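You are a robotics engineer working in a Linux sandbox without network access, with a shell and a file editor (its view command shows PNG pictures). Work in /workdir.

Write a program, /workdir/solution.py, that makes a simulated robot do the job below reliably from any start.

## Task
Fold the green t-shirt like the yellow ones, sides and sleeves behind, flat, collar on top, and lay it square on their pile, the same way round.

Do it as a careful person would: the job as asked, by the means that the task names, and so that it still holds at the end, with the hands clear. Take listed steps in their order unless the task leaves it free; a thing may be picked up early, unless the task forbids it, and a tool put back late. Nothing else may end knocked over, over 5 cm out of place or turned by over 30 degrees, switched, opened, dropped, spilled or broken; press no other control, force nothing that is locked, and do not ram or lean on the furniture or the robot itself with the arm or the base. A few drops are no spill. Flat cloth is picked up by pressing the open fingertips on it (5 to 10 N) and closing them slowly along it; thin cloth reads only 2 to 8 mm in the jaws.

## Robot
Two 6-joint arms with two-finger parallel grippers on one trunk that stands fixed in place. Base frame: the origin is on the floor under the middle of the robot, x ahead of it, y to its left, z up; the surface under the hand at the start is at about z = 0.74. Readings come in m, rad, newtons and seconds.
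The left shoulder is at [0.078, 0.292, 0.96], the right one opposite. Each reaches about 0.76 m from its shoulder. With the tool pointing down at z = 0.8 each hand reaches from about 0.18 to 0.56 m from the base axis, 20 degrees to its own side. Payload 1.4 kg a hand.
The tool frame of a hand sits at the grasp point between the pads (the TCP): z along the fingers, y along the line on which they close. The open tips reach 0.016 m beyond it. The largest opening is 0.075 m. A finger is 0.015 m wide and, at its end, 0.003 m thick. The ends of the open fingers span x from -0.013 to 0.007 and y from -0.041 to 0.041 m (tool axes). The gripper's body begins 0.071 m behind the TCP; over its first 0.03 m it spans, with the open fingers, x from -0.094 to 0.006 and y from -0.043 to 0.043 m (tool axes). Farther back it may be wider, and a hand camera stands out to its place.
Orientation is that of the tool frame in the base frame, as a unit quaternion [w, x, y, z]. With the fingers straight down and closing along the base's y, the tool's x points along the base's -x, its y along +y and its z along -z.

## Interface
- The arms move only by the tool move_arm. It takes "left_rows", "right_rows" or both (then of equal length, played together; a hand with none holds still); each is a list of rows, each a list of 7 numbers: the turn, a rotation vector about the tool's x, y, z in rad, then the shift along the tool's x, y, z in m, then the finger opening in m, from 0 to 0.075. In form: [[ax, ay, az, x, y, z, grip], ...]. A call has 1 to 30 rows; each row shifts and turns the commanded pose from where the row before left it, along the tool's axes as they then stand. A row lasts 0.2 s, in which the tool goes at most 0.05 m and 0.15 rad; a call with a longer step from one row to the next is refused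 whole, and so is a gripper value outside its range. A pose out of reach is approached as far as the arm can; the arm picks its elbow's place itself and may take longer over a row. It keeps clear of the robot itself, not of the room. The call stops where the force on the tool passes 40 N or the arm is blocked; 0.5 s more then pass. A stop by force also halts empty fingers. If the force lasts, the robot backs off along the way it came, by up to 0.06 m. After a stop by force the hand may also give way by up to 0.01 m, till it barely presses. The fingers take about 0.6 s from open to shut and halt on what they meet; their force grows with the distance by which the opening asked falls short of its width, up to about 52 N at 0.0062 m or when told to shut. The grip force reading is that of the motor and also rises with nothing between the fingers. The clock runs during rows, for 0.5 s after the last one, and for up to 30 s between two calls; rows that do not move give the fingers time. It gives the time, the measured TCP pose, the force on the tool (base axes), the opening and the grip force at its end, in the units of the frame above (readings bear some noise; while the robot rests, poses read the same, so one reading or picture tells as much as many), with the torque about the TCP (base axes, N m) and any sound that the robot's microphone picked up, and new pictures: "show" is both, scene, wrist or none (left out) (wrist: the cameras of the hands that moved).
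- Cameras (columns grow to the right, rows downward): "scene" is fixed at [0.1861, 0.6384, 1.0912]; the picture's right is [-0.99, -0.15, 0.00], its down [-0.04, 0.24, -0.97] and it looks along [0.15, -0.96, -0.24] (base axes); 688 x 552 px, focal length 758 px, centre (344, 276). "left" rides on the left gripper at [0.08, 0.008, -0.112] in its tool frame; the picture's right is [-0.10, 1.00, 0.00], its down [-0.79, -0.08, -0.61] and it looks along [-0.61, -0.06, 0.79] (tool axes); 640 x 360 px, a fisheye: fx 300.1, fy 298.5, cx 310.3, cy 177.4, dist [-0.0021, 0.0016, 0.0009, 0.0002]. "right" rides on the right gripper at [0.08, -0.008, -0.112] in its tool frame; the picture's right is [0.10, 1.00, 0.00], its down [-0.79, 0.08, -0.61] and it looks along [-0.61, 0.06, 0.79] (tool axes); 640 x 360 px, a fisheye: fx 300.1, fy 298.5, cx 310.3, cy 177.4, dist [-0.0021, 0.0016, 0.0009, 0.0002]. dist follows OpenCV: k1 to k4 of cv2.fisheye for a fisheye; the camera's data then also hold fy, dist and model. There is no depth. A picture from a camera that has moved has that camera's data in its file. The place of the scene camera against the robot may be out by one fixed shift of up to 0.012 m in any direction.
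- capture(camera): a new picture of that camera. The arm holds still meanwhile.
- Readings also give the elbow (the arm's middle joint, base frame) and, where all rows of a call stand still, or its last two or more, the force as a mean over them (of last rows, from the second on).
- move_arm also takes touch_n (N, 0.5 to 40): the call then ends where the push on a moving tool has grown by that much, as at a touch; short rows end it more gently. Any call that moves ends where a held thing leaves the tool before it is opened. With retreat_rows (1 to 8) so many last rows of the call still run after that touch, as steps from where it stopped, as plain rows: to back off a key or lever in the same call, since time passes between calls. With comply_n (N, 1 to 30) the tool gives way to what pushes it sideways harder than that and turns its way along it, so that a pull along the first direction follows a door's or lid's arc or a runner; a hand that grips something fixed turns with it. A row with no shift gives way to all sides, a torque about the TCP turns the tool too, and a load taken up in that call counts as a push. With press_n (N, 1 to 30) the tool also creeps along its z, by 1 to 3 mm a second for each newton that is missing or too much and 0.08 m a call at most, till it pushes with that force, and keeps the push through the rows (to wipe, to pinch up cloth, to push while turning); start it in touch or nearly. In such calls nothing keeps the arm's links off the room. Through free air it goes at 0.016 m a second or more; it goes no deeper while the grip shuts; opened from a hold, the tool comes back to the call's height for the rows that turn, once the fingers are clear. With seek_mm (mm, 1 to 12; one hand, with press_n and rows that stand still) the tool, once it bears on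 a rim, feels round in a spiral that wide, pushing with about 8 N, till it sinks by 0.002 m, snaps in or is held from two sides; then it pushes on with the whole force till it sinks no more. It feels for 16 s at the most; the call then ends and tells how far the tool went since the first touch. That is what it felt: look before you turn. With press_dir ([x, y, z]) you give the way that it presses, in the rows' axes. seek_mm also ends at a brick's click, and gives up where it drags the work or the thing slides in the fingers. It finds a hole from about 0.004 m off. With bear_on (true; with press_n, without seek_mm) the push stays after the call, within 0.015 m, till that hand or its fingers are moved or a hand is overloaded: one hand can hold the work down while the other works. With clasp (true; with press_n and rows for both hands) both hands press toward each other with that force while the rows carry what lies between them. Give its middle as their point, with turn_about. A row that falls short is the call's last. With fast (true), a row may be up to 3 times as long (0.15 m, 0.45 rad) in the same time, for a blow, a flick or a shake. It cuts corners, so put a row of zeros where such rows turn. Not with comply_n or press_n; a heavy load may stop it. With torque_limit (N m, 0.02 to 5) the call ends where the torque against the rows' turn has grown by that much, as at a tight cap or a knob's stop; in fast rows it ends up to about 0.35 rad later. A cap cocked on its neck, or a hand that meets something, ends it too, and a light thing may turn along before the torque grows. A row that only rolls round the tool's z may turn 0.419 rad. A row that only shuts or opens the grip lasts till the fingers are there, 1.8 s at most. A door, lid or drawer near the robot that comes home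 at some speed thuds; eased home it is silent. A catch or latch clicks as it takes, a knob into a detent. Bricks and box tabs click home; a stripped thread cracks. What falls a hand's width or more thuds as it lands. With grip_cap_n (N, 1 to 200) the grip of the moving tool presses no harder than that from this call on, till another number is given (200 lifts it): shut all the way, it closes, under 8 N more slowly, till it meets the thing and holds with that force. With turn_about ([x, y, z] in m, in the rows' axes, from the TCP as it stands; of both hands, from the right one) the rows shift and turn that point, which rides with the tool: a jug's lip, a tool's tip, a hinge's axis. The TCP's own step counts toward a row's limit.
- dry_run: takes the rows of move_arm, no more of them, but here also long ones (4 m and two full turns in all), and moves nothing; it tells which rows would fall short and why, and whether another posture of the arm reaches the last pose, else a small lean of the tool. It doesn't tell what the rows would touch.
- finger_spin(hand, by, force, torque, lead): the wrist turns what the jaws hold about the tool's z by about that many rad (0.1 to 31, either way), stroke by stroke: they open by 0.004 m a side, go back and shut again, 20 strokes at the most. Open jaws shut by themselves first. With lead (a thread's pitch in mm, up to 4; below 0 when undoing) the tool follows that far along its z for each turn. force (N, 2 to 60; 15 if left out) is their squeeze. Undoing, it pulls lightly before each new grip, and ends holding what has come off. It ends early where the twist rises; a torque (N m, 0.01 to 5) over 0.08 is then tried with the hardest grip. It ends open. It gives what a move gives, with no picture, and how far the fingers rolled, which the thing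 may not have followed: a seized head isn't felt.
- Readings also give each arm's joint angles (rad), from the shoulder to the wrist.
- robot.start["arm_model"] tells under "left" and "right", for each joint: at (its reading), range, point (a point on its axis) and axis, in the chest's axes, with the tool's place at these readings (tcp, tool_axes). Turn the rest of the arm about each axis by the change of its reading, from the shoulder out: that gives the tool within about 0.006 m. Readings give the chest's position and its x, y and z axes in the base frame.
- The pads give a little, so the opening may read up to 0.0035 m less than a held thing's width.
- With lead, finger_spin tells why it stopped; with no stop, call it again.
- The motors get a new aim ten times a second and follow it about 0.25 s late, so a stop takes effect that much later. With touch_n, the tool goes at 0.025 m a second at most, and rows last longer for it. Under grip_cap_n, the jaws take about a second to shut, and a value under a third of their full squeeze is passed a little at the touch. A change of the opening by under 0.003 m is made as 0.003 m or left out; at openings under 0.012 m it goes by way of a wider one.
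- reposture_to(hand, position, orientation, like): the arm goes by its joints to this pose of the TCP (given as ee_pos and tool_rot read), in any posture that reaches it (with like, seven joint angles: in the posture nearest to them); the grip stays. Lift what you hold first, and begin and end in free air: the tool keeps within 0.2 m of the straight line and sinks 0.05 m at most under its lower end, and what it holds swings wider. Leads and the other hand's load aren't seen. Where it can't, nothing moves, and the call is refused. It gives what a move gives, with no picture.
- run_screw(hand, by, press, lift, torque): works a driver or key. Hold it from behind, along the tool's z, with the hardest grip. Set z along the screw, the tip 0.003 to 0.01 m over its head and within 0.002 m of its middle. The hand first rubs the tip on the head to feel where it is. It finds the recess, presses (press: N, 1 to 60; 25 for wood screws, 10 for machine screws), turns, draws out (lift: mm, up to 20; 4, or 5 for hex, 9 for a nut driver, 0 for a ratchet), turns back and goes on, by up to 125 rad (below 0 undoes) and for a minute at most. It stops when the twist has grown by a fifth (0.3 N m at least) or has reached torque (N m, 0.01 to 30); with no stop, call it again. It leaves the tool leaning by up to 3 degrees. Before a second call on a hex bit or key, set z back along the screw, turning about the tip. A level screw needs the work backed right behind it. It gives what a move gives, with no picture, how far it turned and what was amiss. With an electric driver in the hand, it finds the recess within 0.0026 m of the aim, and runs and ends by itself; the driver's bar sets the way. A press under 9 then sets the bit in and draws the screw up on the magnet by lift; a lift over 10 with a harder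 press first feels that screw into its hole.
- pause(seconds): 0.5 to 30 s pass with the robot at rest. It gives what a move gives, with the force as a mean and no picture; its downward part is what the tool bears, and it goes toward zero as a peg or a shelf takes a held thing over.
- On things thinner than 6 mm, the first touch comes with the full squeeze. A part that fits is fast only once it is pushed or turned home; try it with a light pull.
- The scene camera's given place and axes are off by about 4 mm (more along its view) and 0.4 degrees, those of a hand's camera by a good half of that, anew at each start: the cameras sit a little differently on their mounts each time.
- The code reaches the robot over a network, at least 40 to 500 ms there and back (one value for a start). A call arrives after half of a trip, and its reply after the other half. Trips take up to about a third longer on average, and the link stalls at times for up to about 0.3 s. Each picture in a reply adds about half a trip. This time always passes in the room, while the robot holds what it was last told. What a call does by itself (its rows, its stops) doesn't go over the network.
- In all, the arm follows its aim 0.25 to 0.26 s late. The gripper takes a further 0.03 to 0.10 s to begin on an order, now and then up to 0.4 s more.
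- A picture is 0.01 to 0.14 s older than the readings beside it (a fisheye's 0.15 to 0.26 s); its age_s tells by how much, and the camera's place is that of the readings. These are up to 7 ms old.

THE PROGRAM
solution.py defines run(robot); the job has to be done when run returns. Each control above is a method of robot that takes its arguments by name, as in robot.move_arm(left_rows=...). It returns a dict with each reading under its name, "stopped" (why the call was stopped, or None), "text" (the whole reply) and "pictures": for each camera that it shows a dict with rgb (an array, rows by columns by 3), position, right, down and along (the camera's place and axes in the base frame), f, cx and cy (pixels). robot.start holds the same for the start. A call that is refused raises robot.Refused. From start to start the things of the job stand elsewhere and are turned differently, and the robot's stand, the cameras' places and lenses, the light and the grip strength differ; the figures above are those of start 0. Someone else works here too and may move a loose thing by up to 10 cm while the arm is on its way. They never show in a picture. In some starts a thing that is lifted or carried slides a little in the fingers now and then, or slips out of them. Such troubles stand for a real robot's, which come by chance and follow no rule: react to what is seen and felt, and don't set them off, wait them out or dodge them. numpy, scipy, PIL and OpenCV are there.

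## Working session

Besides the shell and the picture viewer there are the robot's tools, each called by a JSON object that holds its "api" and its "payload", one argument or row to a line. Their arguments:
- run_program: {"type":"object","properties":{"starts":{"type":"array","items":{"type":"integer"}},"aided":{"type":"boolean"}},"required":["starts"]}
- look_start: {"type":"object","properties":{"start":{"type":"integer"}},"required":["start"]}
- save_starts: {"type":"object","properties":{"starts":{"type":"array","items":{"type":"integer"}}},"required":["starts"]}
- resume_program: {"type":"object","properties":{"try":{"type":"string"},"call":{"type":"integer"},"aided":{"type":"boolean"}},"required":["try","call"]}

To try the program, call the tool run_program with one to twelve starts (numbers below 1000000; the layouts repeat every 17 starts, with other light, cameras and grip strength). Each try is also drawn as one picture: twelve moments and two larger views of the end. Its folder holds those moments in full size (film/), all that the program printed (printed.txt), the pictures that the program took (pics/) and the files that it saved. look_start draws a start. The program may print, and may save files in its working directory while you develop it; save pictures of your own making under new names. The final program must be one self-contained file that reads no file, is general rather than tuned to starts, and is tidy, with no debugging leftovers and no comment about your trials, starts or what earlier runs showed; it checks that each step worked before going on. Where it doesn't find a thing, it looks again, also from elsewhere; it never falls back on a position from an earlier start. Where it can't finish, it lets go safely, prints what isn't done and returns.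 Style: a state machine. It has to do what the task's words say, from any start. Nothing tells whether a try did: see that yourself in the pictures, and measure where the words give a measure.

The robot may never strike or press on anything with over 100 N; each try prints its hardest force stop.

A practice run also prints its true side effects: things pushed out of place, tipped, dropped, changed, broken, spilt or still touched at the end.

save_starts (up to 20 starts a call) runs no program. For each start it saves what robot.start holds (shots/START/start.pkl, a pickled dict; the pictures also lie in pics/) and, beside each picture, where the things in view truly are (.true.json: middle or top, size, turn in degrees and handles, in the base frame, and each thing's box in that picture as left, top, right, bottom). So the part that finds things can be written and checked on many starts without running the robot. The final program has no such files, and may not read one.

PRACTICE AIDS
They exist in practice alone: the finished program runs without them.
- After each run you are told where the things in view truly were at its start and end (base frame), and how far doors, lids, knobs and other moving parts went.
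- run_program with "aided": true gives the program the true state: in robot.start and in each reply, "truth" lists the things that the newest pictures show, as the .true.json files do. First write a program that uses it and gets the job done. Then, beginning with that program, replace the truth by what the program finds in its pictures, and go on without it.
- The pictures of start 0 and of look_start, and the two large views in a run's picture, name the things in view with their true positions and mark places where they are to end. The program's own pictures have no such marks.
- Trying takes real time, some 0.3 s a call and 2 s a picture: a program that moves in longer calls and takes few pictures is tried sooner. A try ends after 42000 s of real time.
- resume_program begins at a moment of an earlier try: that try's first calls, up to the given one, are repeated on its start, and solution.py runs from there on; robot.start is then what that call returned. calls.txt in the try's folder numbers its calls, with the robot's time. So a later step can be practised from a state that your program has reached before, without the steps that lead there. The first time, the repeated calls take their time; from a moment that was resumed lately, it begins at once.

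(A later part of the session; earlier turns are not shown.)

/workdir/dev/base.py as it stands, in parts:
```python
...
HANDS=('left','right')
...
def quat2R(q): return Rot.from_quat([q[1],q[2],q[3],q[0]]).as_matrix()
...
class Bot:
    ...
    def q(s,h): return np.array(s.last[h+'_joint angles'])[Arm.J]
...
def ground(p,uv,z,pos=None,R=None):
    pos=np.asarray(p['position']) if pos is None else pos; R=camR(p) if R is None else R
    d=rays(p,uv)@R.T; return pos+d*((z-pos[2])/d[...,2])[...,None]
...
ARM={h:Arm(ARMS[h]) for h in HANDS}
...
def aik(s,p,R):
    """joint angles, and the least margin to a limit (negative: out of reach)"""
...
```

{"api": "run_program", "payload": {
  "starts": [0,19,37,5,21,43,40,31,41,1,30,50],
  "aided": true
}}

```text
start 0: the program ran to its end; ended at 113 s after 67 calls; force stops 0; side effects: none; picture: runs/007_start0/film.png
truly, at the start (base frame, m): green t-shirt middle [0.392, 0.003, 0.742], its own corners (two of the hem, then the upper outer ends) [[0.2, -0.163, 0.742], [0.175, 0.137, 0.742], [0.474, 0.241, 0.743], [0.511, -0.218, 0.743]], the middle of its top edge [0.571, 0.018, 0.742], 100% lying open; folded yellow t-shirt middle [0.371, -0.377, 0.77], turned -84.0 degrees; folded yellow t-shirt middle [0.377, -0.369, 0.75], turned -87.0 degrees
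truly, at the end (base frame, m): green t-shirt middle [0.374, -0.364, 0.801], its own corners (two of the hem, then the upper outer ends) [[0.411, -0.318, 0.782], [0.416, -0.408, 0.782], [0.487, -0.428, 0.768], [0.403, -0.368, 0.794]], the middle of its top edge [0.422, -0.361, 0.782], 29% lying open; folded yellow t-shirt middle [0.371, -0.377, 0.77], turned -84.0 degrees; folded yellow t-shirt middle [0.377, -0.369, 0.75], turned -87.0 degrees

start 19: the program ran to its end; ended at 126 s after 67 calls; force stops 1, the hardest at 49 N; side effects: none; picture: runs/007_start19/film.png
truly, at the start (base frame, m): green t-shirt middle [0.443, 0.014, 0.742], its own corners (two of the hem, then the upper outer ends) [[0.256, -0.159, 0.742], [0.222, 0.14, 0.743], [0.518, 0.254, 0.743], [0.569, -0.204, 0.743]], the middle of its top edge [0.622, 0.034, 0.742], 100% lying open; folded yellow t-shirt middle [0.356, -0.458, 0.77], turned -82.0 degrees; folded yellow t-shirt middle [0.361, -0.449, 0.75], turned -85.0 degrees
truly, at the end (base frame, m): green t-shirt middle [0.348, -0.46, 0.801], its own corners (two of the hem, then the upper outer ends) [[0.397, -0.395, 0.788], [0.398, -0.471, 0.784], [0.388, -0.407, 0.808], [0.392, -0.5, 0.813]], the middle of its top edge [0.431, -0.482, 0.785], 24% lying open; folded yellow t-shirt middle [0.356, -0.458, 0.77], turned -82.0 degrees; folded yellow t-shirt middle [0.361, -0.449, 0.75], turned -85.0 degrees

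start 37: the program crashed; ended at 0 s after 0 calls; force stops 0; side effects: none; picture: runs/007_start37/film.png
truly, at the start (base frame, m): green t-shirt middle [0.45, 0.024, 0.742], its own corners (two of the hem, then the upper outer ends) [[0.278, -0.163, 0.742], [0.22, 0.132, 0.742], [0.505, 0.269, 0.743], [0.593, -0.183, 0.743]], the middle of its top edge [0.626, 0.059, 0.742], 100% lying open
truly, at the end (base frame, m): green t-shirt middle [0.45, 0.024, 0.742], its own corners (two of the hem, then the upper outer ends) [[0.278, -0.163, 0.742], [0.22, 0.132, 0.742], [0.505, 0.269, 0.743], [0.593, -0.183, 0.743]], the middle of its top edge [0.626, 0.059, 0.742], 100% lying open
Traceback (most recent call last):
  File "solution.py", line 266, in run
    try: body(b,robot,start_no())
         ~~~~^^^^^^^^^^^^^^^^^^^^
  File "solution.py", line 271, in body
    pile=max(truth(robot.start,'yellow'),key=lambda t:t['centre'][2]); pc=np.array(pile['centre']); pa=rad(pile['yaw']+90)
ValueError: max() iterable argument is empty

start 5: the program ran to its end; ended at 128 s after 67 calls; force stops 1, the hardest at 55 N; side effects: none; picture: runs/007_start5/film.png
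truly, at the start (base frame, m): green t-shirt middle [0.466, -0.083, 0.742], its own corners (two of the hem, then the upper outer ends) [[0.275, -0.25, 0.742], [0.248, 0.05, 0.743], [0.546, 0.156, 0.743], [0.587, -0.303, 0.743]], the middle of its top edge [0.645, -0.067, 0.742], 100% lying open; folded yellow t-shirt middle [0.414, -0.454, 0.77], turned -63.0 degrees; folded yellow t-shirt middle [0.415, -0.445, 0.75], turned -66.0 degrees
truly, at the end (base frame, m): green t-shirt middle [0.397, -0.458, 0.798], its own corners (two of the hem, then the upper outer ends) [[0.395, -0.37, 0.796], [0.453, -0.476, 0.782], [0.409, -0.396, 0.784], [0.465, -0.484, 0.809]], the middle of its top edge [0.482, -0.395, 0.782], 30% lying open; folded yellow t-shirt middle [0.414, -0.454, 0.77], turned -63.0 degrees; folded yellow t-shirt middle [0.415, -0.445, 0.75], turned -66.0 degrees

start 21: the program ran to its end; ended at 114 s after 67 calls; force stops 0; side effects: none; picture: runs/007_start21/film.png
truly, at the start (base frame, m): green t-shirt middle [0.407, 0.011, 0.742], its own corners (two of the hem, then the upper outer ends) [[0.191, -0.124, 0.742], [0.214, 0.176, 0.742], [0.525, 0.233, 0.743], [0.49, -0.227, 0.743]], the middle of its top edge [0.586, -0.003, 0.742], 100% lying open; folded yellow t-shirt middle [0.327, -0.398, 0.77], turned -76.0 degrees; folded yellow t-shirt middle [0.331, -0.388, 0.75], turned -79.0 degrees
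truly, at the end (base frame, m): green t-shirt middle [0.368, -0.419, 0.79], its own corners (two of the hem, then the upper outer ends) [[0.342, -0.399, 0.831], [0.452, -0.426, 0.743], [0.538, -0.359, 0.745], [0.337, -0.348, 0.826]], the middle of its top edge [0.433, -0.379, 0.786], 32% lying open; folded yellow t-shirt middle [0.327, -0.398, 0.77], turned -76.0 degrees; folded yellow t-shirt middle [0.331, -0.388, 0.75], turned -79.0 degrees

start 43: the program ran to its end; ended at 123 s after 67 calls; force stops 0; side effects: none; picture: runs/007_start43/film.png
truly, at the start (base frame, m): green t-shirt middle [0.528, 0.131, 0.742], its own corners (two of the hem, then the upper outer ends) [[0.356, -0.057, 0.742], [0.297, 0.239, 0.742], [0.582, 0.377, 0.743], [0.672, -0.075, 0.743]], the middle of its top edge [0.704, 0.167, 0.742], 100% lying open; folded yellow t-shirt middle [0.39, -0.283, 0.77], turned -69.0 degrees; folded yellow t-shirt middle [0.392, -0.273, 0.75], turned -72.0 degrees
truly, at the end (base frame, m): green t-shirt middle [0.361, -0.283, 0.795], its own corners (two of the hem, then the upper outer ends) [[0.373, -0.209, 0.788], [0.456, -0.337, 0.788], [0.385, -0.246, 0.791], [0.426, -0.286, 0.8]], the middle of its top edge [0.453, -0.222, 0.796], 31% lying open; folded yellow t-shirt middle [0.39, -0.283, 0.77], turned -69.0 degrees; folded yellow t-shirt middle [0.392, -0.273, 0.75], turned -72.0 degrees

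start 40: the program ran to its end; ended at 124 s after 67 calls; force stops 0; side effects: none; picture: runs/007_start40/film.png
truly, at the start (base frame, m): green t-shirt middle [0.435, -0.015, 0.742], its own corners (two of the hem, then the upper outer ends) [[0.214, -0.141, 0.742], [0.248, 0.159, 0.742], [0.562, 0.203, 0.743], [0.509, -0.255, 0.743]], the middle of its top edge [0.614, -0.035, 0.742], 100% lying open; folded yellow t-shirt middle [0.31, -0.442, 0.77], turned -99.0 degrees; folded yellow t-shirt middle [0.314, -0.438, 0.75], turned -102.0 degrees
truly, at the end (base frame, m): green t-shirt middle [0.293, -0.45, 0.8], its own corners (two of the hem, then the upper outer ends) [[0.332, -0.402, 0.788], [0.328, -0.472, 0.782], [0.326, -0.427, 0.795], [0.407, -0.396, 0.785]], the middle of its top edge [0.364, -0.454, 0.782], 30% lying open; folded yellow t-shirt middle [0.31, -0.442, 0.77], turned -99.0 degrees; folded yellow t-shirt middle [0.314, -0.438, 0.75], turned -102.0 degrees

start 31: the program ran to its end; ended at 143 s after 67 calls; force stops 1, the hardest at 49 N; side effects: none; picture: runs/007_start31/film.png
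truly, at the start (base frame, m): green t-shirt middle [0.423, 0.011, 0.742], its own corners (two of the hem, then the upper outer ends) [[0.19, -0.091, 0.742], [0.256, 0.203, 0.742], [0.572, 0.214, 0.743], [0.471, -0.236, 0.743]], the middle of its top edge [0.598, -0.028, 0.742], 100% lying open; folded yellow t-shirt middle [0.488, -0.454, 0.77], turned -114.0 degrees; folded yellow t-shirt middle [0.49, -0.452, 0.75], turned -116.0 degrees
truly, at the end (base frame, m): green t-shirt middle [0.527, -0.436, 0.795], its own corners (two of the hem, then the upper outer ends) [[0.531, -0.392, 0.782], [0.577, -0.531, 0.773], [0.554, -0.5, 0.785], [0.583, -0.346, 0.75]], the middle of its top edge [0.614, -0.448, 0.749], 28% lying open; folded yellow t-shirt middle [0.488, -0.454, 0.77], turned -114.0 degrees; folded yellow t-shirt middle [0.49, -0.452, 0.75], turned -116.0 degrees

start 41: the program ran to its end; ended at 112 s after 67 calls; force stops 0; side effects: none; picture: runs/007_start41/film.png
truly, at the start (base frame, m): green t-shirt middle [0.439, 0.062, 0.742], its own corners (two of the hem, then the upper outer ends) [[0.318, -0.161, 0.742], [0.19, 0.112, 0.742], [0.433, 0.314, 0.743], [0.629, -0.103, 0.743]], the middle of its top edge [0.602, 0.139, 0.742], 100% lying open; folded yellow t-shirt middle [0.379, -0.352, 0.77], turned -63.0 degrees; folded yellow t-shirt middle [0.381, -0.344, 0.75], turned -65.0 degrees
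truly, at the end (base frame, m): green t-shirt middle [0.368, -0.333, 0.804], its own corners (two of the hem, then the upper outer ends) [[0.41, -0.229, 0.772], [0.398, -0.335, 0.782], [0.47, -0.373, 0.782], [0.373, -0.333, 0.793]], the middle of its top edge [0.439, -0.288, 0.793], 23% lying open; folded yellow t-shirt middle [0.379, -0.352, 0.77], turned -63.0 degrees; folded yellow t-shirt middle [0.381, -0.344, 0.75], turned -65.0 degrees

start 1: the program ran to its end; ended at 154 s after 67 calls; force stops 0; side effects: none; picture: runs/007_start1/film.png
truly, at the start (base frame, m): green t-shirt middle [0.43, 0.004, 0.742], its own corners (two of the hem, then the upper outer ends) [[0.265, -0.19, 0.742], [0.196, 0.103, 0.742], [0.475, 0.251, 0.743], [0.581, -0.197, 0.743]], the middle of its top edge [0.605, 0.046, 0.742], 100% lying open; folded yellow t-shirt middle [0.322, -0.475, 0.77], turned -83.0 degrees; folded yellow t-shirt middle [0.327, -0.466, 0.75], turned -85.0 degrees
truly, at the end (base frame, m): green t-shirt middle [0.318, -0.46, 0.799], its own corners (two of the hem, then the upper outer ends) [[0.381, -0.404, 0.792], [0.341, -0.517, 0.782], [0.425, -0.534, 0.781], [0.325, -0.476, 0.797]], the middle of its top edge [0.367, -0.463, 0.782], 30% lying open; folded yellow t-shirt middle [0.322, -0.475, 0.77], turned -83.0 degrees; folded yellow t-shirt middle [0.327, -0.466, 0.75], turned -85.0 degrees

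start 30: the program ran to its end; ended at 111 s after 67 calls; force stops 0; side effects: none; picture: runs/007_start30/film.png
truly, at the start (base frame, m): green t-shirt middle [0.501, -0.027, 0.742], its own corners (two of the hem, then the upper outer ends) [[0.343, -0.227, 0.742], [0.263, 0.064, 0.742], [0.536, 0.222, 0.743], [0.66, -0.222, 0.743]], the middle of its top edge [0.674, 0.021, 0.742], 100% lying open; folded yellow t-shirt middle [0.437, -0.449, 0.77], turned -77.0 degrees; folded yellow t-shirt middle [0.441, -0.439, 0.75], turned -79.0 degrees
truly, at the end (base frame, m): green t-shirt middle [0.433, -0.454, 0.799], its own corners (two of the hem, then the upper outer ends) [[0.471, -0.375, 0.783], [0.516, -0.534, 0.746], [0.444, -0.413, 0.813], [0.497, -0.342, 0.769]], the middle of its top edge [0.495, -0.442, 0.785], 27% lying open; folded yellow t-shirt middle [0.437, -0.449, 0.77], turned -77.0 degrees; folded yellow t-shirt middle [0.441, -0.439, 0.75], turned -79.0 degrees

start 50: the program ran to its end; ended at 144 s after 67 calls; force stops 0; side effects: none; picture: runs/007_start50/film.png
truly, at the start (base frame, m): green t-shirt middle [0.512, -0.01, 0.742], its own corners (two of the hem, then the upper outer ends) [[0.324, -0.182, 0.742], [0.292, 0.118, 0.742], [0.588, 0.229, 0.743], [0.636, -0.229, 0.743]], the middle of its top edge [0.691, 0.009, 0.742], 100% lying open; folded yellow t-shirt middle [0.476, -0.484, 0.77], turned -94.0 degrees
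truly, at the end (base frame, m): green t-shirt middle [0.452, -0.467, 0.796], its own corners (two of the hem, then the upper outer ends) [[0.502, -0.433, 0.802], [0.518, -0.554, 0.786], [0.488, -0.436, 0.812], [0.53, -0.384, 0.753]], the middle of its top edge [0.538, -0.48, 0.787], 32% lying open; folded yellow t-shirt middle [0.476, -0.484, 0.77], turned -94.0 degrees; folded yellow t-shirt middle [0.481, -0.479, 0.75], turned -97.0 degrees
```

```bash
cd /workdir; for k in 0 1 5 19 21 30 31 37 40 41 43 50; do echo == $k; grep -h -E "^RES|STOP" runs/007_start$k/say.txt | sed -E 's/out of reach, approached as far as the arm can//g; s/, /,/g' | cut -c1-130 | head -9; done
```

```text
== 0
RES slid 0.758 1.0 [[-1,-155,2],[-3,146,2],[267,228,1],[302,-225,1],[370,9,2]]
  STOP right fold None ["left hand : row 14 (row 14: the arm would meet the robot's body; short by 0.007 m and 0.0 rad)"]
RES right 0.768 0.79 [[5,-34,22],[3,144,2],[305,221,1],[280,35,25],[383,-10,2]]
  STOP left fold None ['left hand : row 8 (row 8: the arm would meet the other arm; short by 0.021 m and 0.07 rad)']
RES left 0.781 0.66 [[1,-30,21],[5,106,13],[249,81,25],[276,40,24],[380,-3,2]]
RES half end 0.785 0.35 [[310,-38,43],[296,72,35],[240,78,11],[263,40,19],[361,-4,2]]
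RES half 0.786 0.35 [[335,-42,19],[304,75,23],[240,79,11],[262,40,20],[361,-4,2]]
RES hang 1.014 0.14 [[222,-84,69],[229,53,103],[160,29,117],[241,19,153],[248,-10,71]]
RES end 0.841 [[-61,106,8],[-61,-86,8],[104,-76,-15],[116,38,35],[52,11,1]]
== 1
RES slid 0.757 1.0 [[4,-160,2],[-5,141,2],[258,232,1],[313,-217,2],[370,18,2]]
  STOP right fold None ["left hand : row 15 (row 15: the arm would meet the robot's body; short by 0.007 m and 0.0 rad)"]
RES right 0.764 0.78 [[6,-40,11],[6,141,2],[300,220,2],[292,46,12],[381,-9,2]]
  STOP left fold None ['left hand : row 7 (row 7: the arm would meet the other arm; short by 0.018 m and 0.052 rad)']
RES left 0.764 0.72 [[5,-41,11],[3,130,8],[255,63,17],[291,48,12],[381,-4,2]]
RES half end 0.79 0.38 [[308,-57,46],[300,87,37],[238,57,14],[275,49,7],[361,-5,2]]
RES half 0.79 0.38 [[341,-73,18],[321,93,18],[238,57,14],[274,49,7],[361,-5,2]]
RES hang 1.013 0.14 [[229,-57,44],[246,76,133],[176,86,85],[235,39,172],[270,29,88]]
RES end 0.836 [[-45,116,8],[-77,-63,12],[93,-83,-1],[78,97,-6],[46,6,1]]
== 5
RES slid 0.757 1.0 [[0,-167,2],[-6,133,2],[303,203,1],[281,-256,3],[371,-30,2]]
RES right 0.773 0.77 [[15,-15,20],[-1,143,2],[305,224,2],[296,60,12],[380,-8,2]]
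  STOP left fold None ["right hand : row 15 (row 15: the arm would meet the robot's body; short by 0.004 m and 0.0 rad)"]
RES left 0.773 0.53 [[9,-18,19],[-2,34,12],[299,-41,19],[293,64,13],[378,0,2]]
  STOP half down stopped in row 5 (left hand): the force on the tool passed its limit at 55 N (the readings are from after the sto
RES half end 0.785 0.31 [[303,-18,22],[307,33,30],[286,-41,16],[276,66,7],[360,-2,2]]
RES half 0.779 0.31 [[303,-19,11],[313,29,12],[287,-42,11],[276,65,9],[360,-2,2]]
RES hang 1.018 0.11 [[231,-66,126],[213,36,96],[217,-68,141],[173,16,129],[224,-34,61]]
RES end 0.825 [[-124,61,21],[-82,-83,18],[114,-47,-3],[88,78,0],[87,22,1]]
== 19
RES slid 0.756 1.0 [[-1,-148,2],[-2,153,2],[274,235,1],[309,-220,1],[375,14,2]]
  STOP right fold None ["left hand : row 15 (row 15: the arm would meet the robot's body; short by 0.007 m and 0.0 rad)"]
RES right 0.764 0.8 [[2,-29,18],[-2,141,2],[302,221,2],[293,28,17],[379,-10,2]]
RES left 0.77 0.53 [[-3,-25,16],[12,22,24],[294,-61,17],[288,31,12],[373,-5,2]]
  STOP half down stopped in row 5 (right hand): the force on the tool passed its limit at 49 N (the readings are from after the st
  STOP half shut stopped in row 1 (right hand): the held thing left the tool; the commanded pose is now the measured one []
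RES half end 0.792 0.28 [[311,-17,43],[297,25,46],[273,-56,7],[271,38,4],[352,0,2]]
RES half 0.79 0.29 [[319,-16,7],[331,30,20],[273,-56,9],[270,38,7],[352,0,2]]
RES hang 0.982 0.12 [[231,-52,75],[255,13,54],[219,-63,106],[213,25,122],[225,13,52]]
== 21
RES slid 0.758 1.0 [[-2,-150,2],[-5,150,2],[294,226,1],[268,-227,1],[367,-6,2]]
  STOP right fold stopped in row 3 (right hand): the held thing left the tool; the commanded pose is now the measured one ['right 
RES right 0.757 1.0 [[15,-153,2],[-1,139,2],[307,227,2],[288,-229,1],[379,-5,2]]
  STOP left fold None ["right hand : row 16 (row 16: the arm would meet the robot's body; short by 0.007 m and 0.0 rad)"]
RES left 0.767 0.79 [[3,-142,2],[30,115,16],[295,-52,15],[298,-221,1],[377,8,2]]
RES half end 0.781 0.52 [[81,29,2],[324,101,39],[271,-42,14],[285,-211,2],[362,19,2]]
RES half 0.786 0.53 [[81,29,2],[326,107,32],[271,-42,14],[285,-211,2],[362,19,2]]
RES hang 1.006 0.14 [[160,-114,145],[248,-5,15],[295,-76,34],[183,-169,99],[258,-112,33]]
RES end 0.831 [[-96,6,17],[-101,-56,24],[153,-82,-33],[214,-13,-36],[107,-7,5]]
== 30
RES slid 0.749 1.0 [[10,-161,2],[-2,137,3],[296,228,1],[317,-230,3],[388,3,2]]
  STOP right fold stopped in row 5 (left hand): the held thing left the tool; the commanded pose is now the measured one []
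RES right 0.771 1.0 [[2,-153,2],[0,145,2],[307,223,2],[283,-142,30],[382,-8,2]]
RES left 0.77 0.74 [[-7,-145,2],[1,29,24],[299,-53,10],[277,-131,28],[375,1,2]]
RES half end 0.786 0.4 [[307,-102,38],[304,58,40],[287,-49,5],[278,-121,19],[360,6,2]]
RES half 0.785 0.4 [[325,-107,17],[326,58,20],[287,-49,5],[278,-121,18],[360,6,2]]
RES hang 0.993 0.14 [[246,-105,90],[198,30,70],[255,-68,132],[183,-127,60],[256,-25,66]]
RES end 0.842 [[-84,85,9],[-80,-57,38],[47,-127,-25],[83,91,-12],[58,-6,4]]
== 31
RES slid 0.758 1.0 [[-7,-142,2],[-2,159,2],[307,222,2],[262,-225,1],[367,-10,2]]
  STOP right fold None ['right hand : row 4 (row 4: the arm would meet the other arm; short by 0.004 m and 0.017 rad)']
  STOP off None ['right hand : row 2 (row 2: the arm would meet the other arm; short by 0.011 m and 0.0 rad)']
RES right 0.762 1.0 [[15,-135,10],[-5,134,2],[299,226,2],[291,-225,1],[380,-4,2]]
  STOP left fold None ["right hand : row 12 (row 12: the arm would meet the robot's body; short by 0.009 m and 0.052 rad)"]
RES left 0.781 0.77 [[2,-138,10],[-6,61,23],[264,-31,18],[296,-220,3],[372,7,2]]
  STOP half down stopped in row 5 (left hand): the force on the tool passed its limit at 49 N (the readings are from after the sto
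RES half end 0.791 0.46 [[285,-114,27],[301,78,35],[267,-35,6],[285,-222,2],[361,4,2]]
RES half 0.785 0.46 [[329,-102,28],[337,61,24],[266,-35,8],[285,-222,2],[361,4,2]]
== 37
== 40
RES slid 0.755 1.0 [[1,-156,2],[-4,145,2],[303,221,1],[273,-231,1],[375,-11,2]]
  STOP right fold None ['right hand : row 6 (row 6: the arm would meet the other arm; short by 0.023 m and 0.07 rad)']
  STOP off None ['right hand : row 1 (row 1: the arm would meet the other arm; short by 0.01 m and 0.017 rad)']
RES right 0.771 0.98 [[11,-138,11],[-3,138,2],[304,225,2],[260,-148,24],[379,-6,2]]
RES left 0.77 0.77 [[7,-146,10],[0,75,7],[296,-46,9],[263,-146,23],[380,-1,2]]
RES half end 0.79 0.41 [[284,-44,34],[302,73,32],[283,-43,5],[243,-140,23],[368,-2,2]]
RES half 0.782 0.43 [[286,-41,27],[323,80,29],[283,-44,5],[243,-140,23],[368,-2,2]]
RES hang 1.027 0.14 [[266,-76,121],[239,34,110],[240,-47,159],[169,-102,63],[273,-14,86]]
RES end 0.831 [[-109,16,42],[-72,-113,12],[93,-68,7],[49,102,-2],[55,-3,1]]
== 41
RES slid 0.765 0.98 [[13,-159,2],[-13,140,3],[198,273,2],[334,-167,3],[343,77,2]]
  STOP right fold None ["left hand : row 13 (row 13: the arm would meet the robot's body; short by 0.008 m and 0.035 rad)"]
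RES right 0.764 0.79 [[-3,-105,8],[23,141,2],[290,220,2],[284,26,14],[373,-8,2]]
  STOP left down None ["right hand : row 5 (row 5: the arm would meet the robot's body; short by 0.007 m and 0.0 rad)"]
  STOP left press None ["right hand : row 1 (row 1: the arm would meet the robot's body; short by 0.005 m and 0.0 rad)"]
  STOP left fold None ['left hand : row 5 (row 5: the arm would meet the other arm; short by 0.015 m and 0.052 rad)']
RES left 0.764 0.79 [[-7,-96,8],[15,115,2],[292,216,6],[284,27,14],[372,-8,2]]
RES half end 0.781 0.5 [[309,-119,37],[279,84,35],[277,219,6],[276,31,11],[362,-3,2]]
RES half 0.776 0.51 [[312,-132,2],[319,87,32],[277,219,6],[276,31,11],[363,-2,2]]
== 43
RES slid 0.748 1.0 [[16,-149,2],[20,149,2],[324,227,3],[319,-233,2],[400,-4,2]]
  STOP off None ['right hand : row 1 (row 1: the arm would meet the other arm; short by 0.011 m and 0.035 rad)']
RES right 0.764 0.77 [[6,-37,12],[2,137,2],[304,219,1],[306,28,21],[382,-11,2]]
RES left 0.768 0.54 [[7,-31,11],[24,111,13],[300,-49,16],[306,31,15],[378,-3,2]]
RES half end 0.794 0.32 [[309,-41,40],[289,69,23],[299,-44,9],[299,37,11],[376,11,2]]
RES half 0.786 0.33 [[334,-39,12],[302,68,28],[298,-44,10],[299,37,11],[376,11,2]]
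  STOP pack shut stopped in row 2 (right hand): the held thing left the tool; the commanded pose is now the measured one []
RES hang 1.009 0.12 [[249,-84,125],[228,42,106],[240,-72,146],[236,-3,125],[214,-34,63]]
RES end 0.834 [[-128,81,7],[-89,-79,18],[42,-74,7],[80,88,0],[81,34,15]]
== 50
RES slid 0.748 1.0 [[11,-153,2],[12,140,2],[317,222,2],[313,-237,3],[396,-8,2]]
  STOP right fold None ['right hand : row 7 (row 7: the arm would meet the other arm; short by 0.015 m and 0.052 rad)']
RES right 0.763 0.98 [[2,-155,2],[-1,142,2],[305,223,2],[278,-95,20],[382,-8,2]]
  STOP pre None ['left hand : row 6 (row 6: joint 4 at its end (1 is at the shoulder); short by 0.007 m and 0.017 rad)']
RES left 0.765 0.73 [[-5,-153,2],[1,24,16],[293,-45,19],[274,-91,21],[376,-3,2]]
RES half end 0.779 0.41 [[309,-86,34],[297,50,25],[283,-44,8],[267,-86,13],[361,0,2]]
RES half 0.781 0.41 [[318,-81,26],[311,55,13],[283,-45,8],[265,-88,12],[361,0,2]]
RES hang 1.018 0.15 [[249,-87,129],[226,3,105],[222,-65,161],[190,-166,86],[241,-42,87]]
RES end 0.839 [[-95,121,-7],[-72,-90,35],[89,-30,42],[43,111,-27],[62,8,6]]
```

```bash
cd /workdir
python3 dev/tags.py 4 225 007 5,19,43 "half shut/right/120,0,520,260" "half4/right/80,0,560,300" "half done/right/200,0,560,280" "pack shut/right/80,0,560,300" lift/left lift2/left turn/left end/right/80,0,560,300
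```

```text
(1560, 1350)
```

View /workdir/dev/v.png

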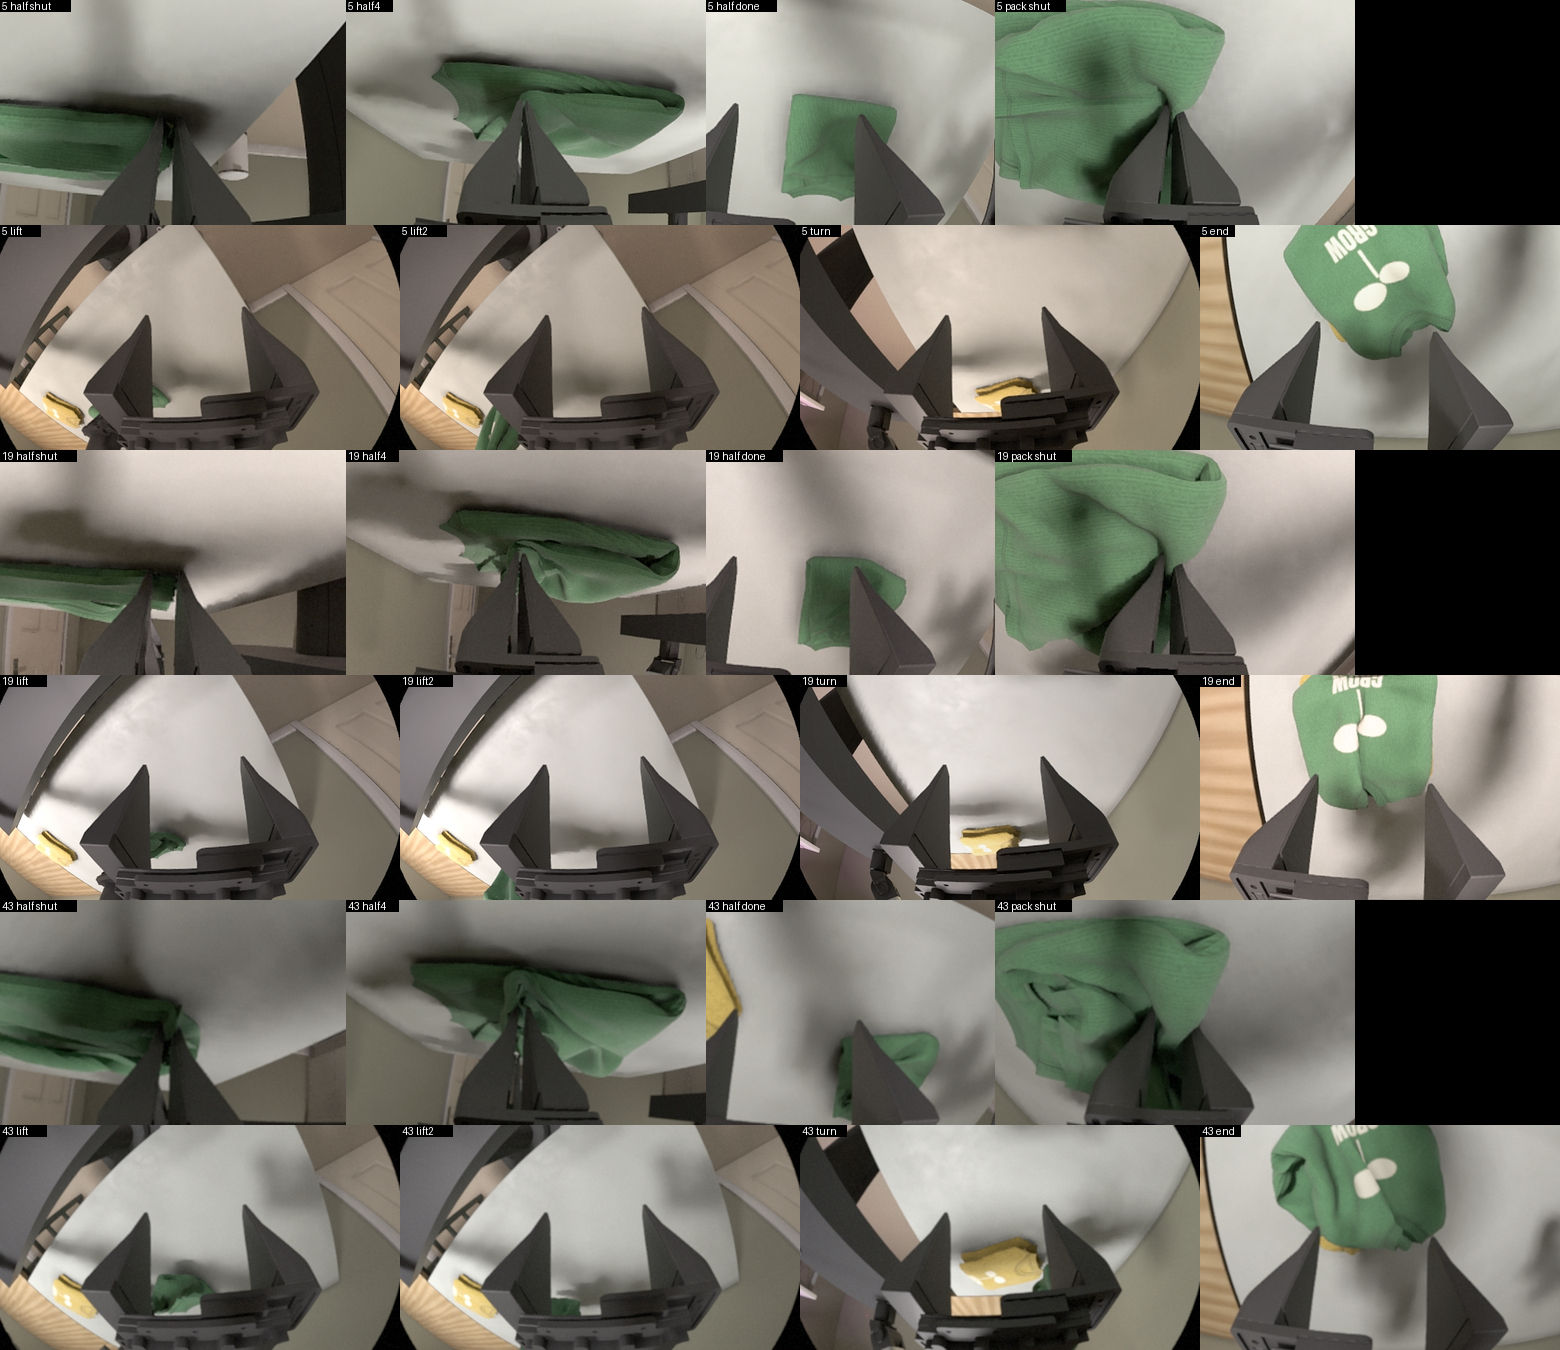

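```bash
cd /workdir; python3 dev/tags.py 5 178 007 5,19 half2/scene "half done/scene" "pack shut/scene" lift/scene lift2/scene lift2/right turn/right lay0/right lay1/right lay2/right; grep -h -E "half|pack|shut|lay|lift" runs/007_start5/say.txt | grep -v RES | cut -c1-150 | tail -22;  grep -h -A3 "STOP half down" runs/007_start19/say.txt | cut -c1-150
```

```text
(1580, 712)
shut t=23.3 rt=393 l tip=[ 0.2717 -0.1607  0.7478] dp=[-5.1  2.8  6.6] dr=[ 0.4  1.3 -0.3] F=[-2.5, 4.2, 7.4] w=0.002 gf=50.0
shut t=23.3 rt=393 r tip=[ 0.5171 -0.2488  0.7399] dp=[1.9 0.5 4.6] dr=[ 0.2 -0.1  0.4] F=[2.8, -0.4, 6.3] w=0.0016 gf=49.9
shut t=46.0 rt=837 l tip=[0.5357 0.1888 0.7415] dp=[-0.1 -2.6  5.8] dr=[-0.9  0.3 -0.1] F=[-3.8, 0.2, 6.5] w=0.002 gf=50.3
shut t=46.0 rt=837 r tip=[0.2685 0.1181 0.7438] dp=[-2.1 -3.1  6.1] dr=[-0.4  1.   0.3] F=[0.9, 2.0, 7.4] w=0.0023 gf=8.6
  STOP half down stopped in row 5 (left hand): the force on the tool passed its limit at 55 N (the readings are from after the stop); the commanded po
half down t=62.9 rt=1017 l tip=[0.2617 0.0348 0.7538] dp=[0. 0. 0.] dr=[0. 0. 0.] F=[0.7, 1.3, 5.6] w=0.032 gf=0.1
half down t=62.9 rt=1017 r tip=[ 0.2529 -0.0736  0.7447] dp=[0. 0. 0.] dr=[0. 0. 0.] F=[-0.2, -0.3, -1.4] w=0.0324 gf=0.2
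half press t=63.8 rt=1036 l tip=[0.262  0.0344 0.7526] dp=[ 0.3 -0.4  4.7] dr=[-0.4  0.   0. ] F=[-2.2, 10.1, 27.4] w=0.032 gf=0.0
half press t=63.8 rt=1036 r tip=[ 0.2515 -0.0745  0.7427] dp=[-1.3 -0.9  4.1] dr=[-0.3  0.3 -0.2] F=[-3.8, -8.6, 22.2] w=0.032 gf=0.2
shut t=70.1 rt=1164 l tip=[0.2683 0.029  0.7541] dp=[ 6.3 -5.6  6. ] dr=[-1.5 -1.8 -0.1] F=[0.1, 3.1, 12.0] w=0.002 gf=45.5
shut t=70.1 rt=1164 r tip=[ 0.2554 -0.074   0.7427] dp=[ 2.4 -0.4  4. ] dr=[-0.1 -0.5 -0.3] F=[0.0, -7.3, 18.3] w=0.0074 gf=7.2
half t=79.0 rt=1359 l tip=[0.5469 0.0427 0.7648] dp=[-2.4  7.1 -4.9] dr=[1.7 0.3 0.7] F=[-4.6, 0.8, 0.7] w=0.002 gf=46.3
half t=79.0 rt=1359 r tip=[ 0.5451 -0.0926  0.7739] dp=[-0.6 -3.6  4.1] dr=[-1.1 -0.4 -0.6] F=[-3.4, 0.2, 1.7] w=0.0016 gf=42.5
half done t=86.8 rt=1434 l tip=[0.3386 0.1089 0.9428] dp=[-2.3 -1.4 -1. ] dr=[ 1.   0.4 -0.1] F=[-0.2, 0.9, -0.2] w=0.0749 gf=0.0
half done t=86.8 rt=1434 r tip=[ 0.3422 -0.1084  0.9454] dp=[1.1 1.7 1.6] dr=[-0.2 -0.5  0.4] F=[-2.8, -1.4, -1.0] w=0.0749 gf=0.0
half done [{'name': 'green t-shirt', 'centre': [0.489, -0.021, 0.752], 'corners': [[0.401, 0.059, 0.757], [0.401, -0.102, 0.757], [0.598, -0.105, 0.74
pack down t=92.6 rt=1479 r tip=[ 0.4094 -0.0248  0.7436] dp=[-1.6 -2.7  6.7] dr=[-1.1  0.1 -0.6] F=[-1.0, 0.6, 8.6] w=0.0495 gf=0.1
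pack press t=93.5 rt=1504 r tip=[ 0.4094 -0.0248  0.7435] dp=[-1.6 -2.7  6.9] dr=[-1.1  0.  -0.4] F=[-1.2, 1.2, 8.5] w=0.0495 gf=0.0
shut t=100.1 rt=1705 r tip=[ 0.4187 -0.0248  0.7438] dp=[ 7.1 -2.7  7.2] dr=[-1.1 -2.2  0. ] F=[2.8, 2.3, 11.5] w=0.0035 gf=50.0
lift t=104.9 rt=1857 r tip=[ 0.4403 -0.0475  0.999 ] dp=[ 0.3  5.2 -2.2] dr=[ 0.1  0.3 -0.5] F=[0.1, 0.9, -2.3] w=0.0035 gf=50.0
lay t=121.8 rt=2478 r tip=[ 0.3297 -0.4988  0.807 ] dp=[-1.1 -2.3  6.1] dr=[-0.9  1.  -0.7] F=[0.4, 0.5, 1.0] w=0.0035 gf=50.3
  STOP half down stopped in row 5 (right hand): the force on the tool passed its limit at 49 N (the readings are from after the stop); the commanded p
half down t=62.7 rt=1047 l tip=[0.2639 0.0512 0.7536] dp=[0. 0. 0.] dr=[0. 0. 0.] F=[0.3, -0.7, 0.5] w=0.0322 gf=0.2
half down t=62.7 rt=1047 r tip=[ 0.2542 -0.073   0.748 ] dp=[0. 0. 0.] dr=[0. 0. 0.] F=[0.2, -3.2, 2.0] w=0.0317 gf=0.0
half press t=63.6 rt=1065 l tip=[0.2651 0.0489 0.7523] dp=[ 1.2 -2.2  4.5] dr=[-0.7 -0.3 -0.4] F=[-1.5, 2.8, 7.7] w=0.0322 gf=0.1
```

View /workdir/dev/v.png

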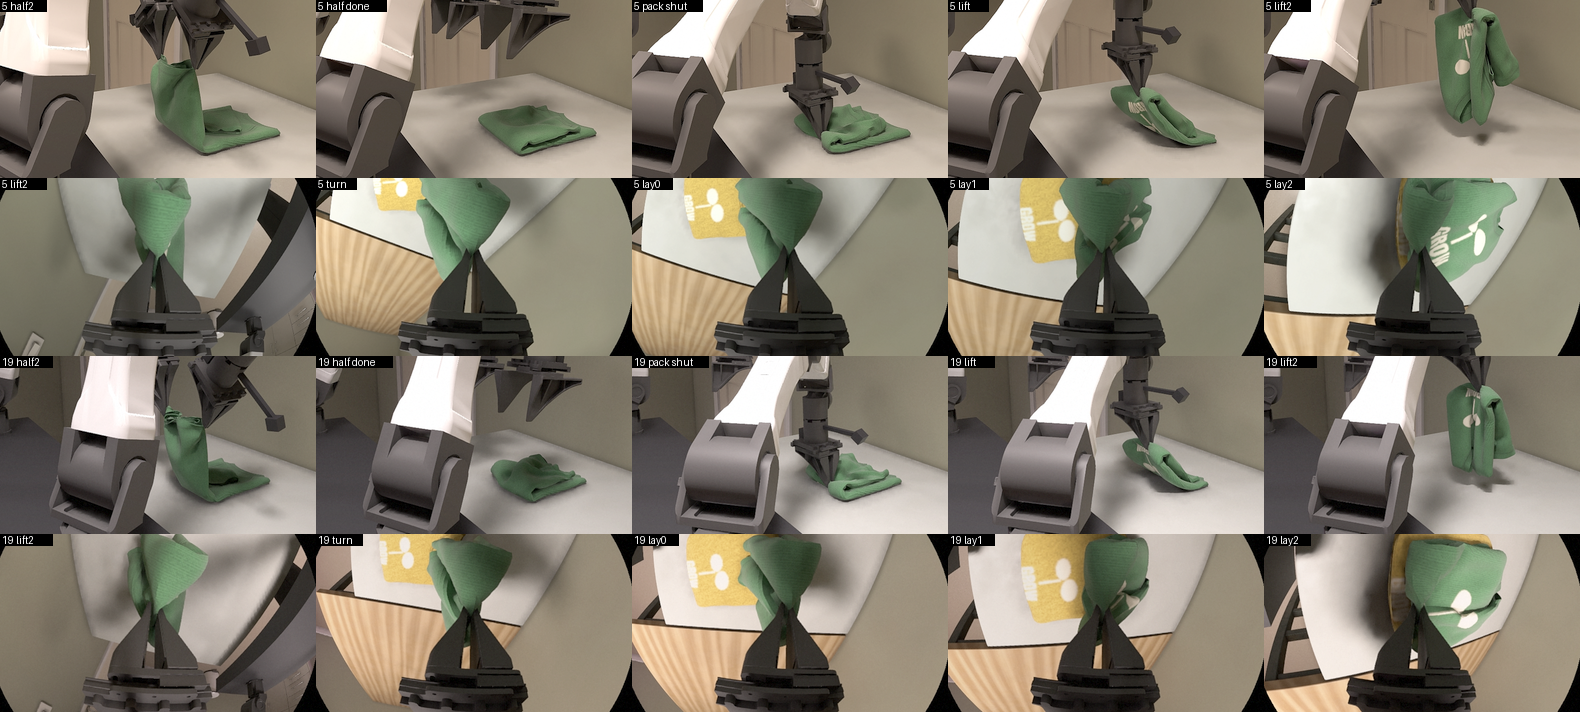

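```bash
cd /workdir/dev
cat >> base.py <<'EOF'
HAND=np.array([[-.003,0,.008,.012],[-.01,0,-.02,.02],[-.02,0,-.055,.032],[-.055,0,-.06,.028],[-.082,0,-.068,.02],[-.044,0,-.088,.046],[-.044,0,-.125,.036],[-.044,0,-.166,.04],[.02,0,-.112,.008],[.05,0,-.112,.008],[.085,0,-.118,.018]])
def balls(h,p,R):
    a=ARM[h]; q,m=aik(a,p,R); psi=-a.side*q[0]; r=np.array([np.cos(psi),np.sin(psi),0]); up=np.array([0,0,1.])
    dirn=lambda t:np.sin(t)*r+np.cos(t)*up
    S=np.r_[a.foot,a.sh[1]]+a.sh[0]*r; E=S+a.l1*dirn(q[1]); J=E+a.l2*dirn(q[1]+q[2]+a.kink); K=E+0.06*dirn(q[1]+q[2]-np.pi/2)
    phi=q[1]+q[2]+q[3]; M=J+a.l3*dirn(phi)+0.055*dirn(phi-np.pi/2)
    t=np.linspace(0,1,7)[:,None]
    C=np.vstack([p+HAND[:,:3]@R.T,M,K+(J-K)*t,S+(E-S)*t])
    return C,np.r_[HAND[:,3],.036,[.034]*7,[.04]*7],m
def gap(A,B):
    D=np.linalg.norm(A[0][:,None]-B[0],axis=-1)-A[1][:,None]-B[1]; i=np.unravel_index(D.argmin(),D.shape); return D[i],i
def body_gap(A,bx=0.14,bz=0.85):
    C,r=A[0][:19],A[1][:19]; d=np.hypot(np.maximum(C[:,0]-bx,0),np.maximum(C[:,2]-bz,0))-r; return d.min(),d.argmin()
EOF
cat > t6.py <<'EOF'
from base import *
import glob
oks=[];okb=[]
for r in sorted(glob.glob('../runs/00[457]_*')):
    L=pickle.load(open(r+'/log.pkl','rb')); seen=None
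    for d in L:
        B=[balls(h,np.array(d[h+'_ee_pos']),quat2R(d[h+'_tool_rot'])) for h in HANDS]
        k=[(k,d[k]) for k in d if 'out of reach' in k]; g,i=gap(*B); bg=min(body_gap(b) for b in B)
        if k and 'other arm' in k[0][1]:
            if seen!='a': print('ARM',r[8:],d['tag'],k[0][0][0],'%.3f'%g,*i)
            seen='a'
        elif k and 'body' in k[0][1]:
            b=B[k[0][0][0]=='r']; print('BODY',r[8:],d['tag'],'%.3f'%bg[0],bg[1],b[0][bg[1]].round(3)); seen='b'
        else:
            if not seen: oks.append((round(float(g),3),int(i[0]),int(i[1]),d['tag'])); okb.append((round(float(bg[0]),3),int(bg[1]),d['tag']))
            if d['tag'] not in('open',): seen=None
print(sorted(oks)[:14]); print(sorted(okb)[:14])
# beam from scene pictures
s=pickle.load(open('../shots/0/start.pkl','rb')); p=s['pictures']['scene']
for z in (.84,.85,.86): print(z,ground(p,[[475,263],[481,550]],z).round(3).tolist())
s=pickle.load(open('../shots/2/start.pkl','rb')); p=s['pictures']['scene']
for z in (.84,.85,.86): print(z,ground(p,[[257*1.53,161*1.533],[0,258*1.533]],z).round(3).tolist())
EOF
python3 t6.py
```

```text
BODY 004_start17 fold2 0.011 10 [ 0.118 -0.012  0.879]
ARM 004_start34 fold3 l 0.040 11 4
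ARM 005_start170 off r 0.045 3 11
ARM 005_start187 off r 0.037 3 11
ARM 005_start187 park r 0.036 3 11
ARM 005_start187 left slide l 0.029 3 11
ARM 005_start85 off r 0.042 3 11
ARM 005_start85 park r 0.039 3 11
BODY 007_start0 right fold 0.021 10 [0.171 0.023 0.874]
ARM 007_start0 left fold l 0.019 10 11
BODY 007_start1 right fold 0.022 10 [0.176 0.017 0.868]
ARM 007_start1 left fold l 0.019 10 11
BODY 007_start19 right fold 0.023 10 [0.176 0.033 0.869]
ARM 007_start21 right fold r 0.016 11 10
BODY 007_start21 left fold 0.020 10 [ 0.17  -0.051  0.873]
ARM 007_start31 right fold r 0.006 11 10
BODY 007_start31 left fold 0.019 10 [ 0.161 -0.002  0.88 ]
ARM 007_start40 right fold r 0.017 11 10
ARM 007_start40 off r 0.021 11 10
BODY 007_start41 right fold 0.020 10 [0.163 0.013 0.881]
BODY 007_start41 left down 0.020 10 [0.162 0.127 0.882]
BODY 007_start41 left press 0.020 10 [0.162 0.127 0.881]
ARM 007_start41 left fold l 0.015 10 11
ARM 007_start43 off r 0.020 11 7
BODY 007_start5 left fold 0.021 10 [ 0.175 -0.061  0.868]
ARM 007_start50 right fold r 0.017 11 10
[(0.012, 4, 10, 'open'), (0.014, 4, 10, 'off'), (0.014, 4, 10, 'right fold'), (0.015, 6, 4, 'off'), (0.015, 10, 4, 'off'), (0.015, 10, 4, 'open'), (0.016, 10, 4, 'open'), (0.017, 10, 4, 'left fold'), (0.017, 11, 7, 'right fold'), (0.018, 10, 4, 'left fold'), (0.018, 11, 7, 'open'), (0.022, 10, 4, 'off'), (0.023, 4, 4, 'open'), (0.023, 10, 4, 'left fold')]
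[(0.006, 5, 'lay2'), (0.006, 5, 'lay2'), (0.014, 5, 'open'), (0.014, 10, 'pinch press'), (0.015, 10, 'pinch shut'), (0.016, 5, 'open'), (0.019, 5, 'lay2'), (0.019, 5, 'lay2'), (0.024, 10, 'left down'), (0.024, 10, 'left down'), (0.024, 10, 'left fold'), (0.024, 10, 'left press'), (0.024, 10, 'open'), (0.025, 10, 'left down')]
0.84 [[0.164, -0.47, 0.84], [0.168, 0.256, 0.84]]
0.85 [[0.164, -0.426, 0.85], [0.169, 0.271, 0.85]]
0.86 [[0.165, -0.382, 0.86], [0.17, 0.286, 0.86]]
0.84 [[0.131, 0.495, 0.84], [0.1, -0.21, 0.84]]
0.85 [[0.151, 0.449, 0.85], [0.122, -0.226, 0.85]]
0.86 [[0.171, 0.403, 0.86], [0.143, -0.242, 0.86]]
```

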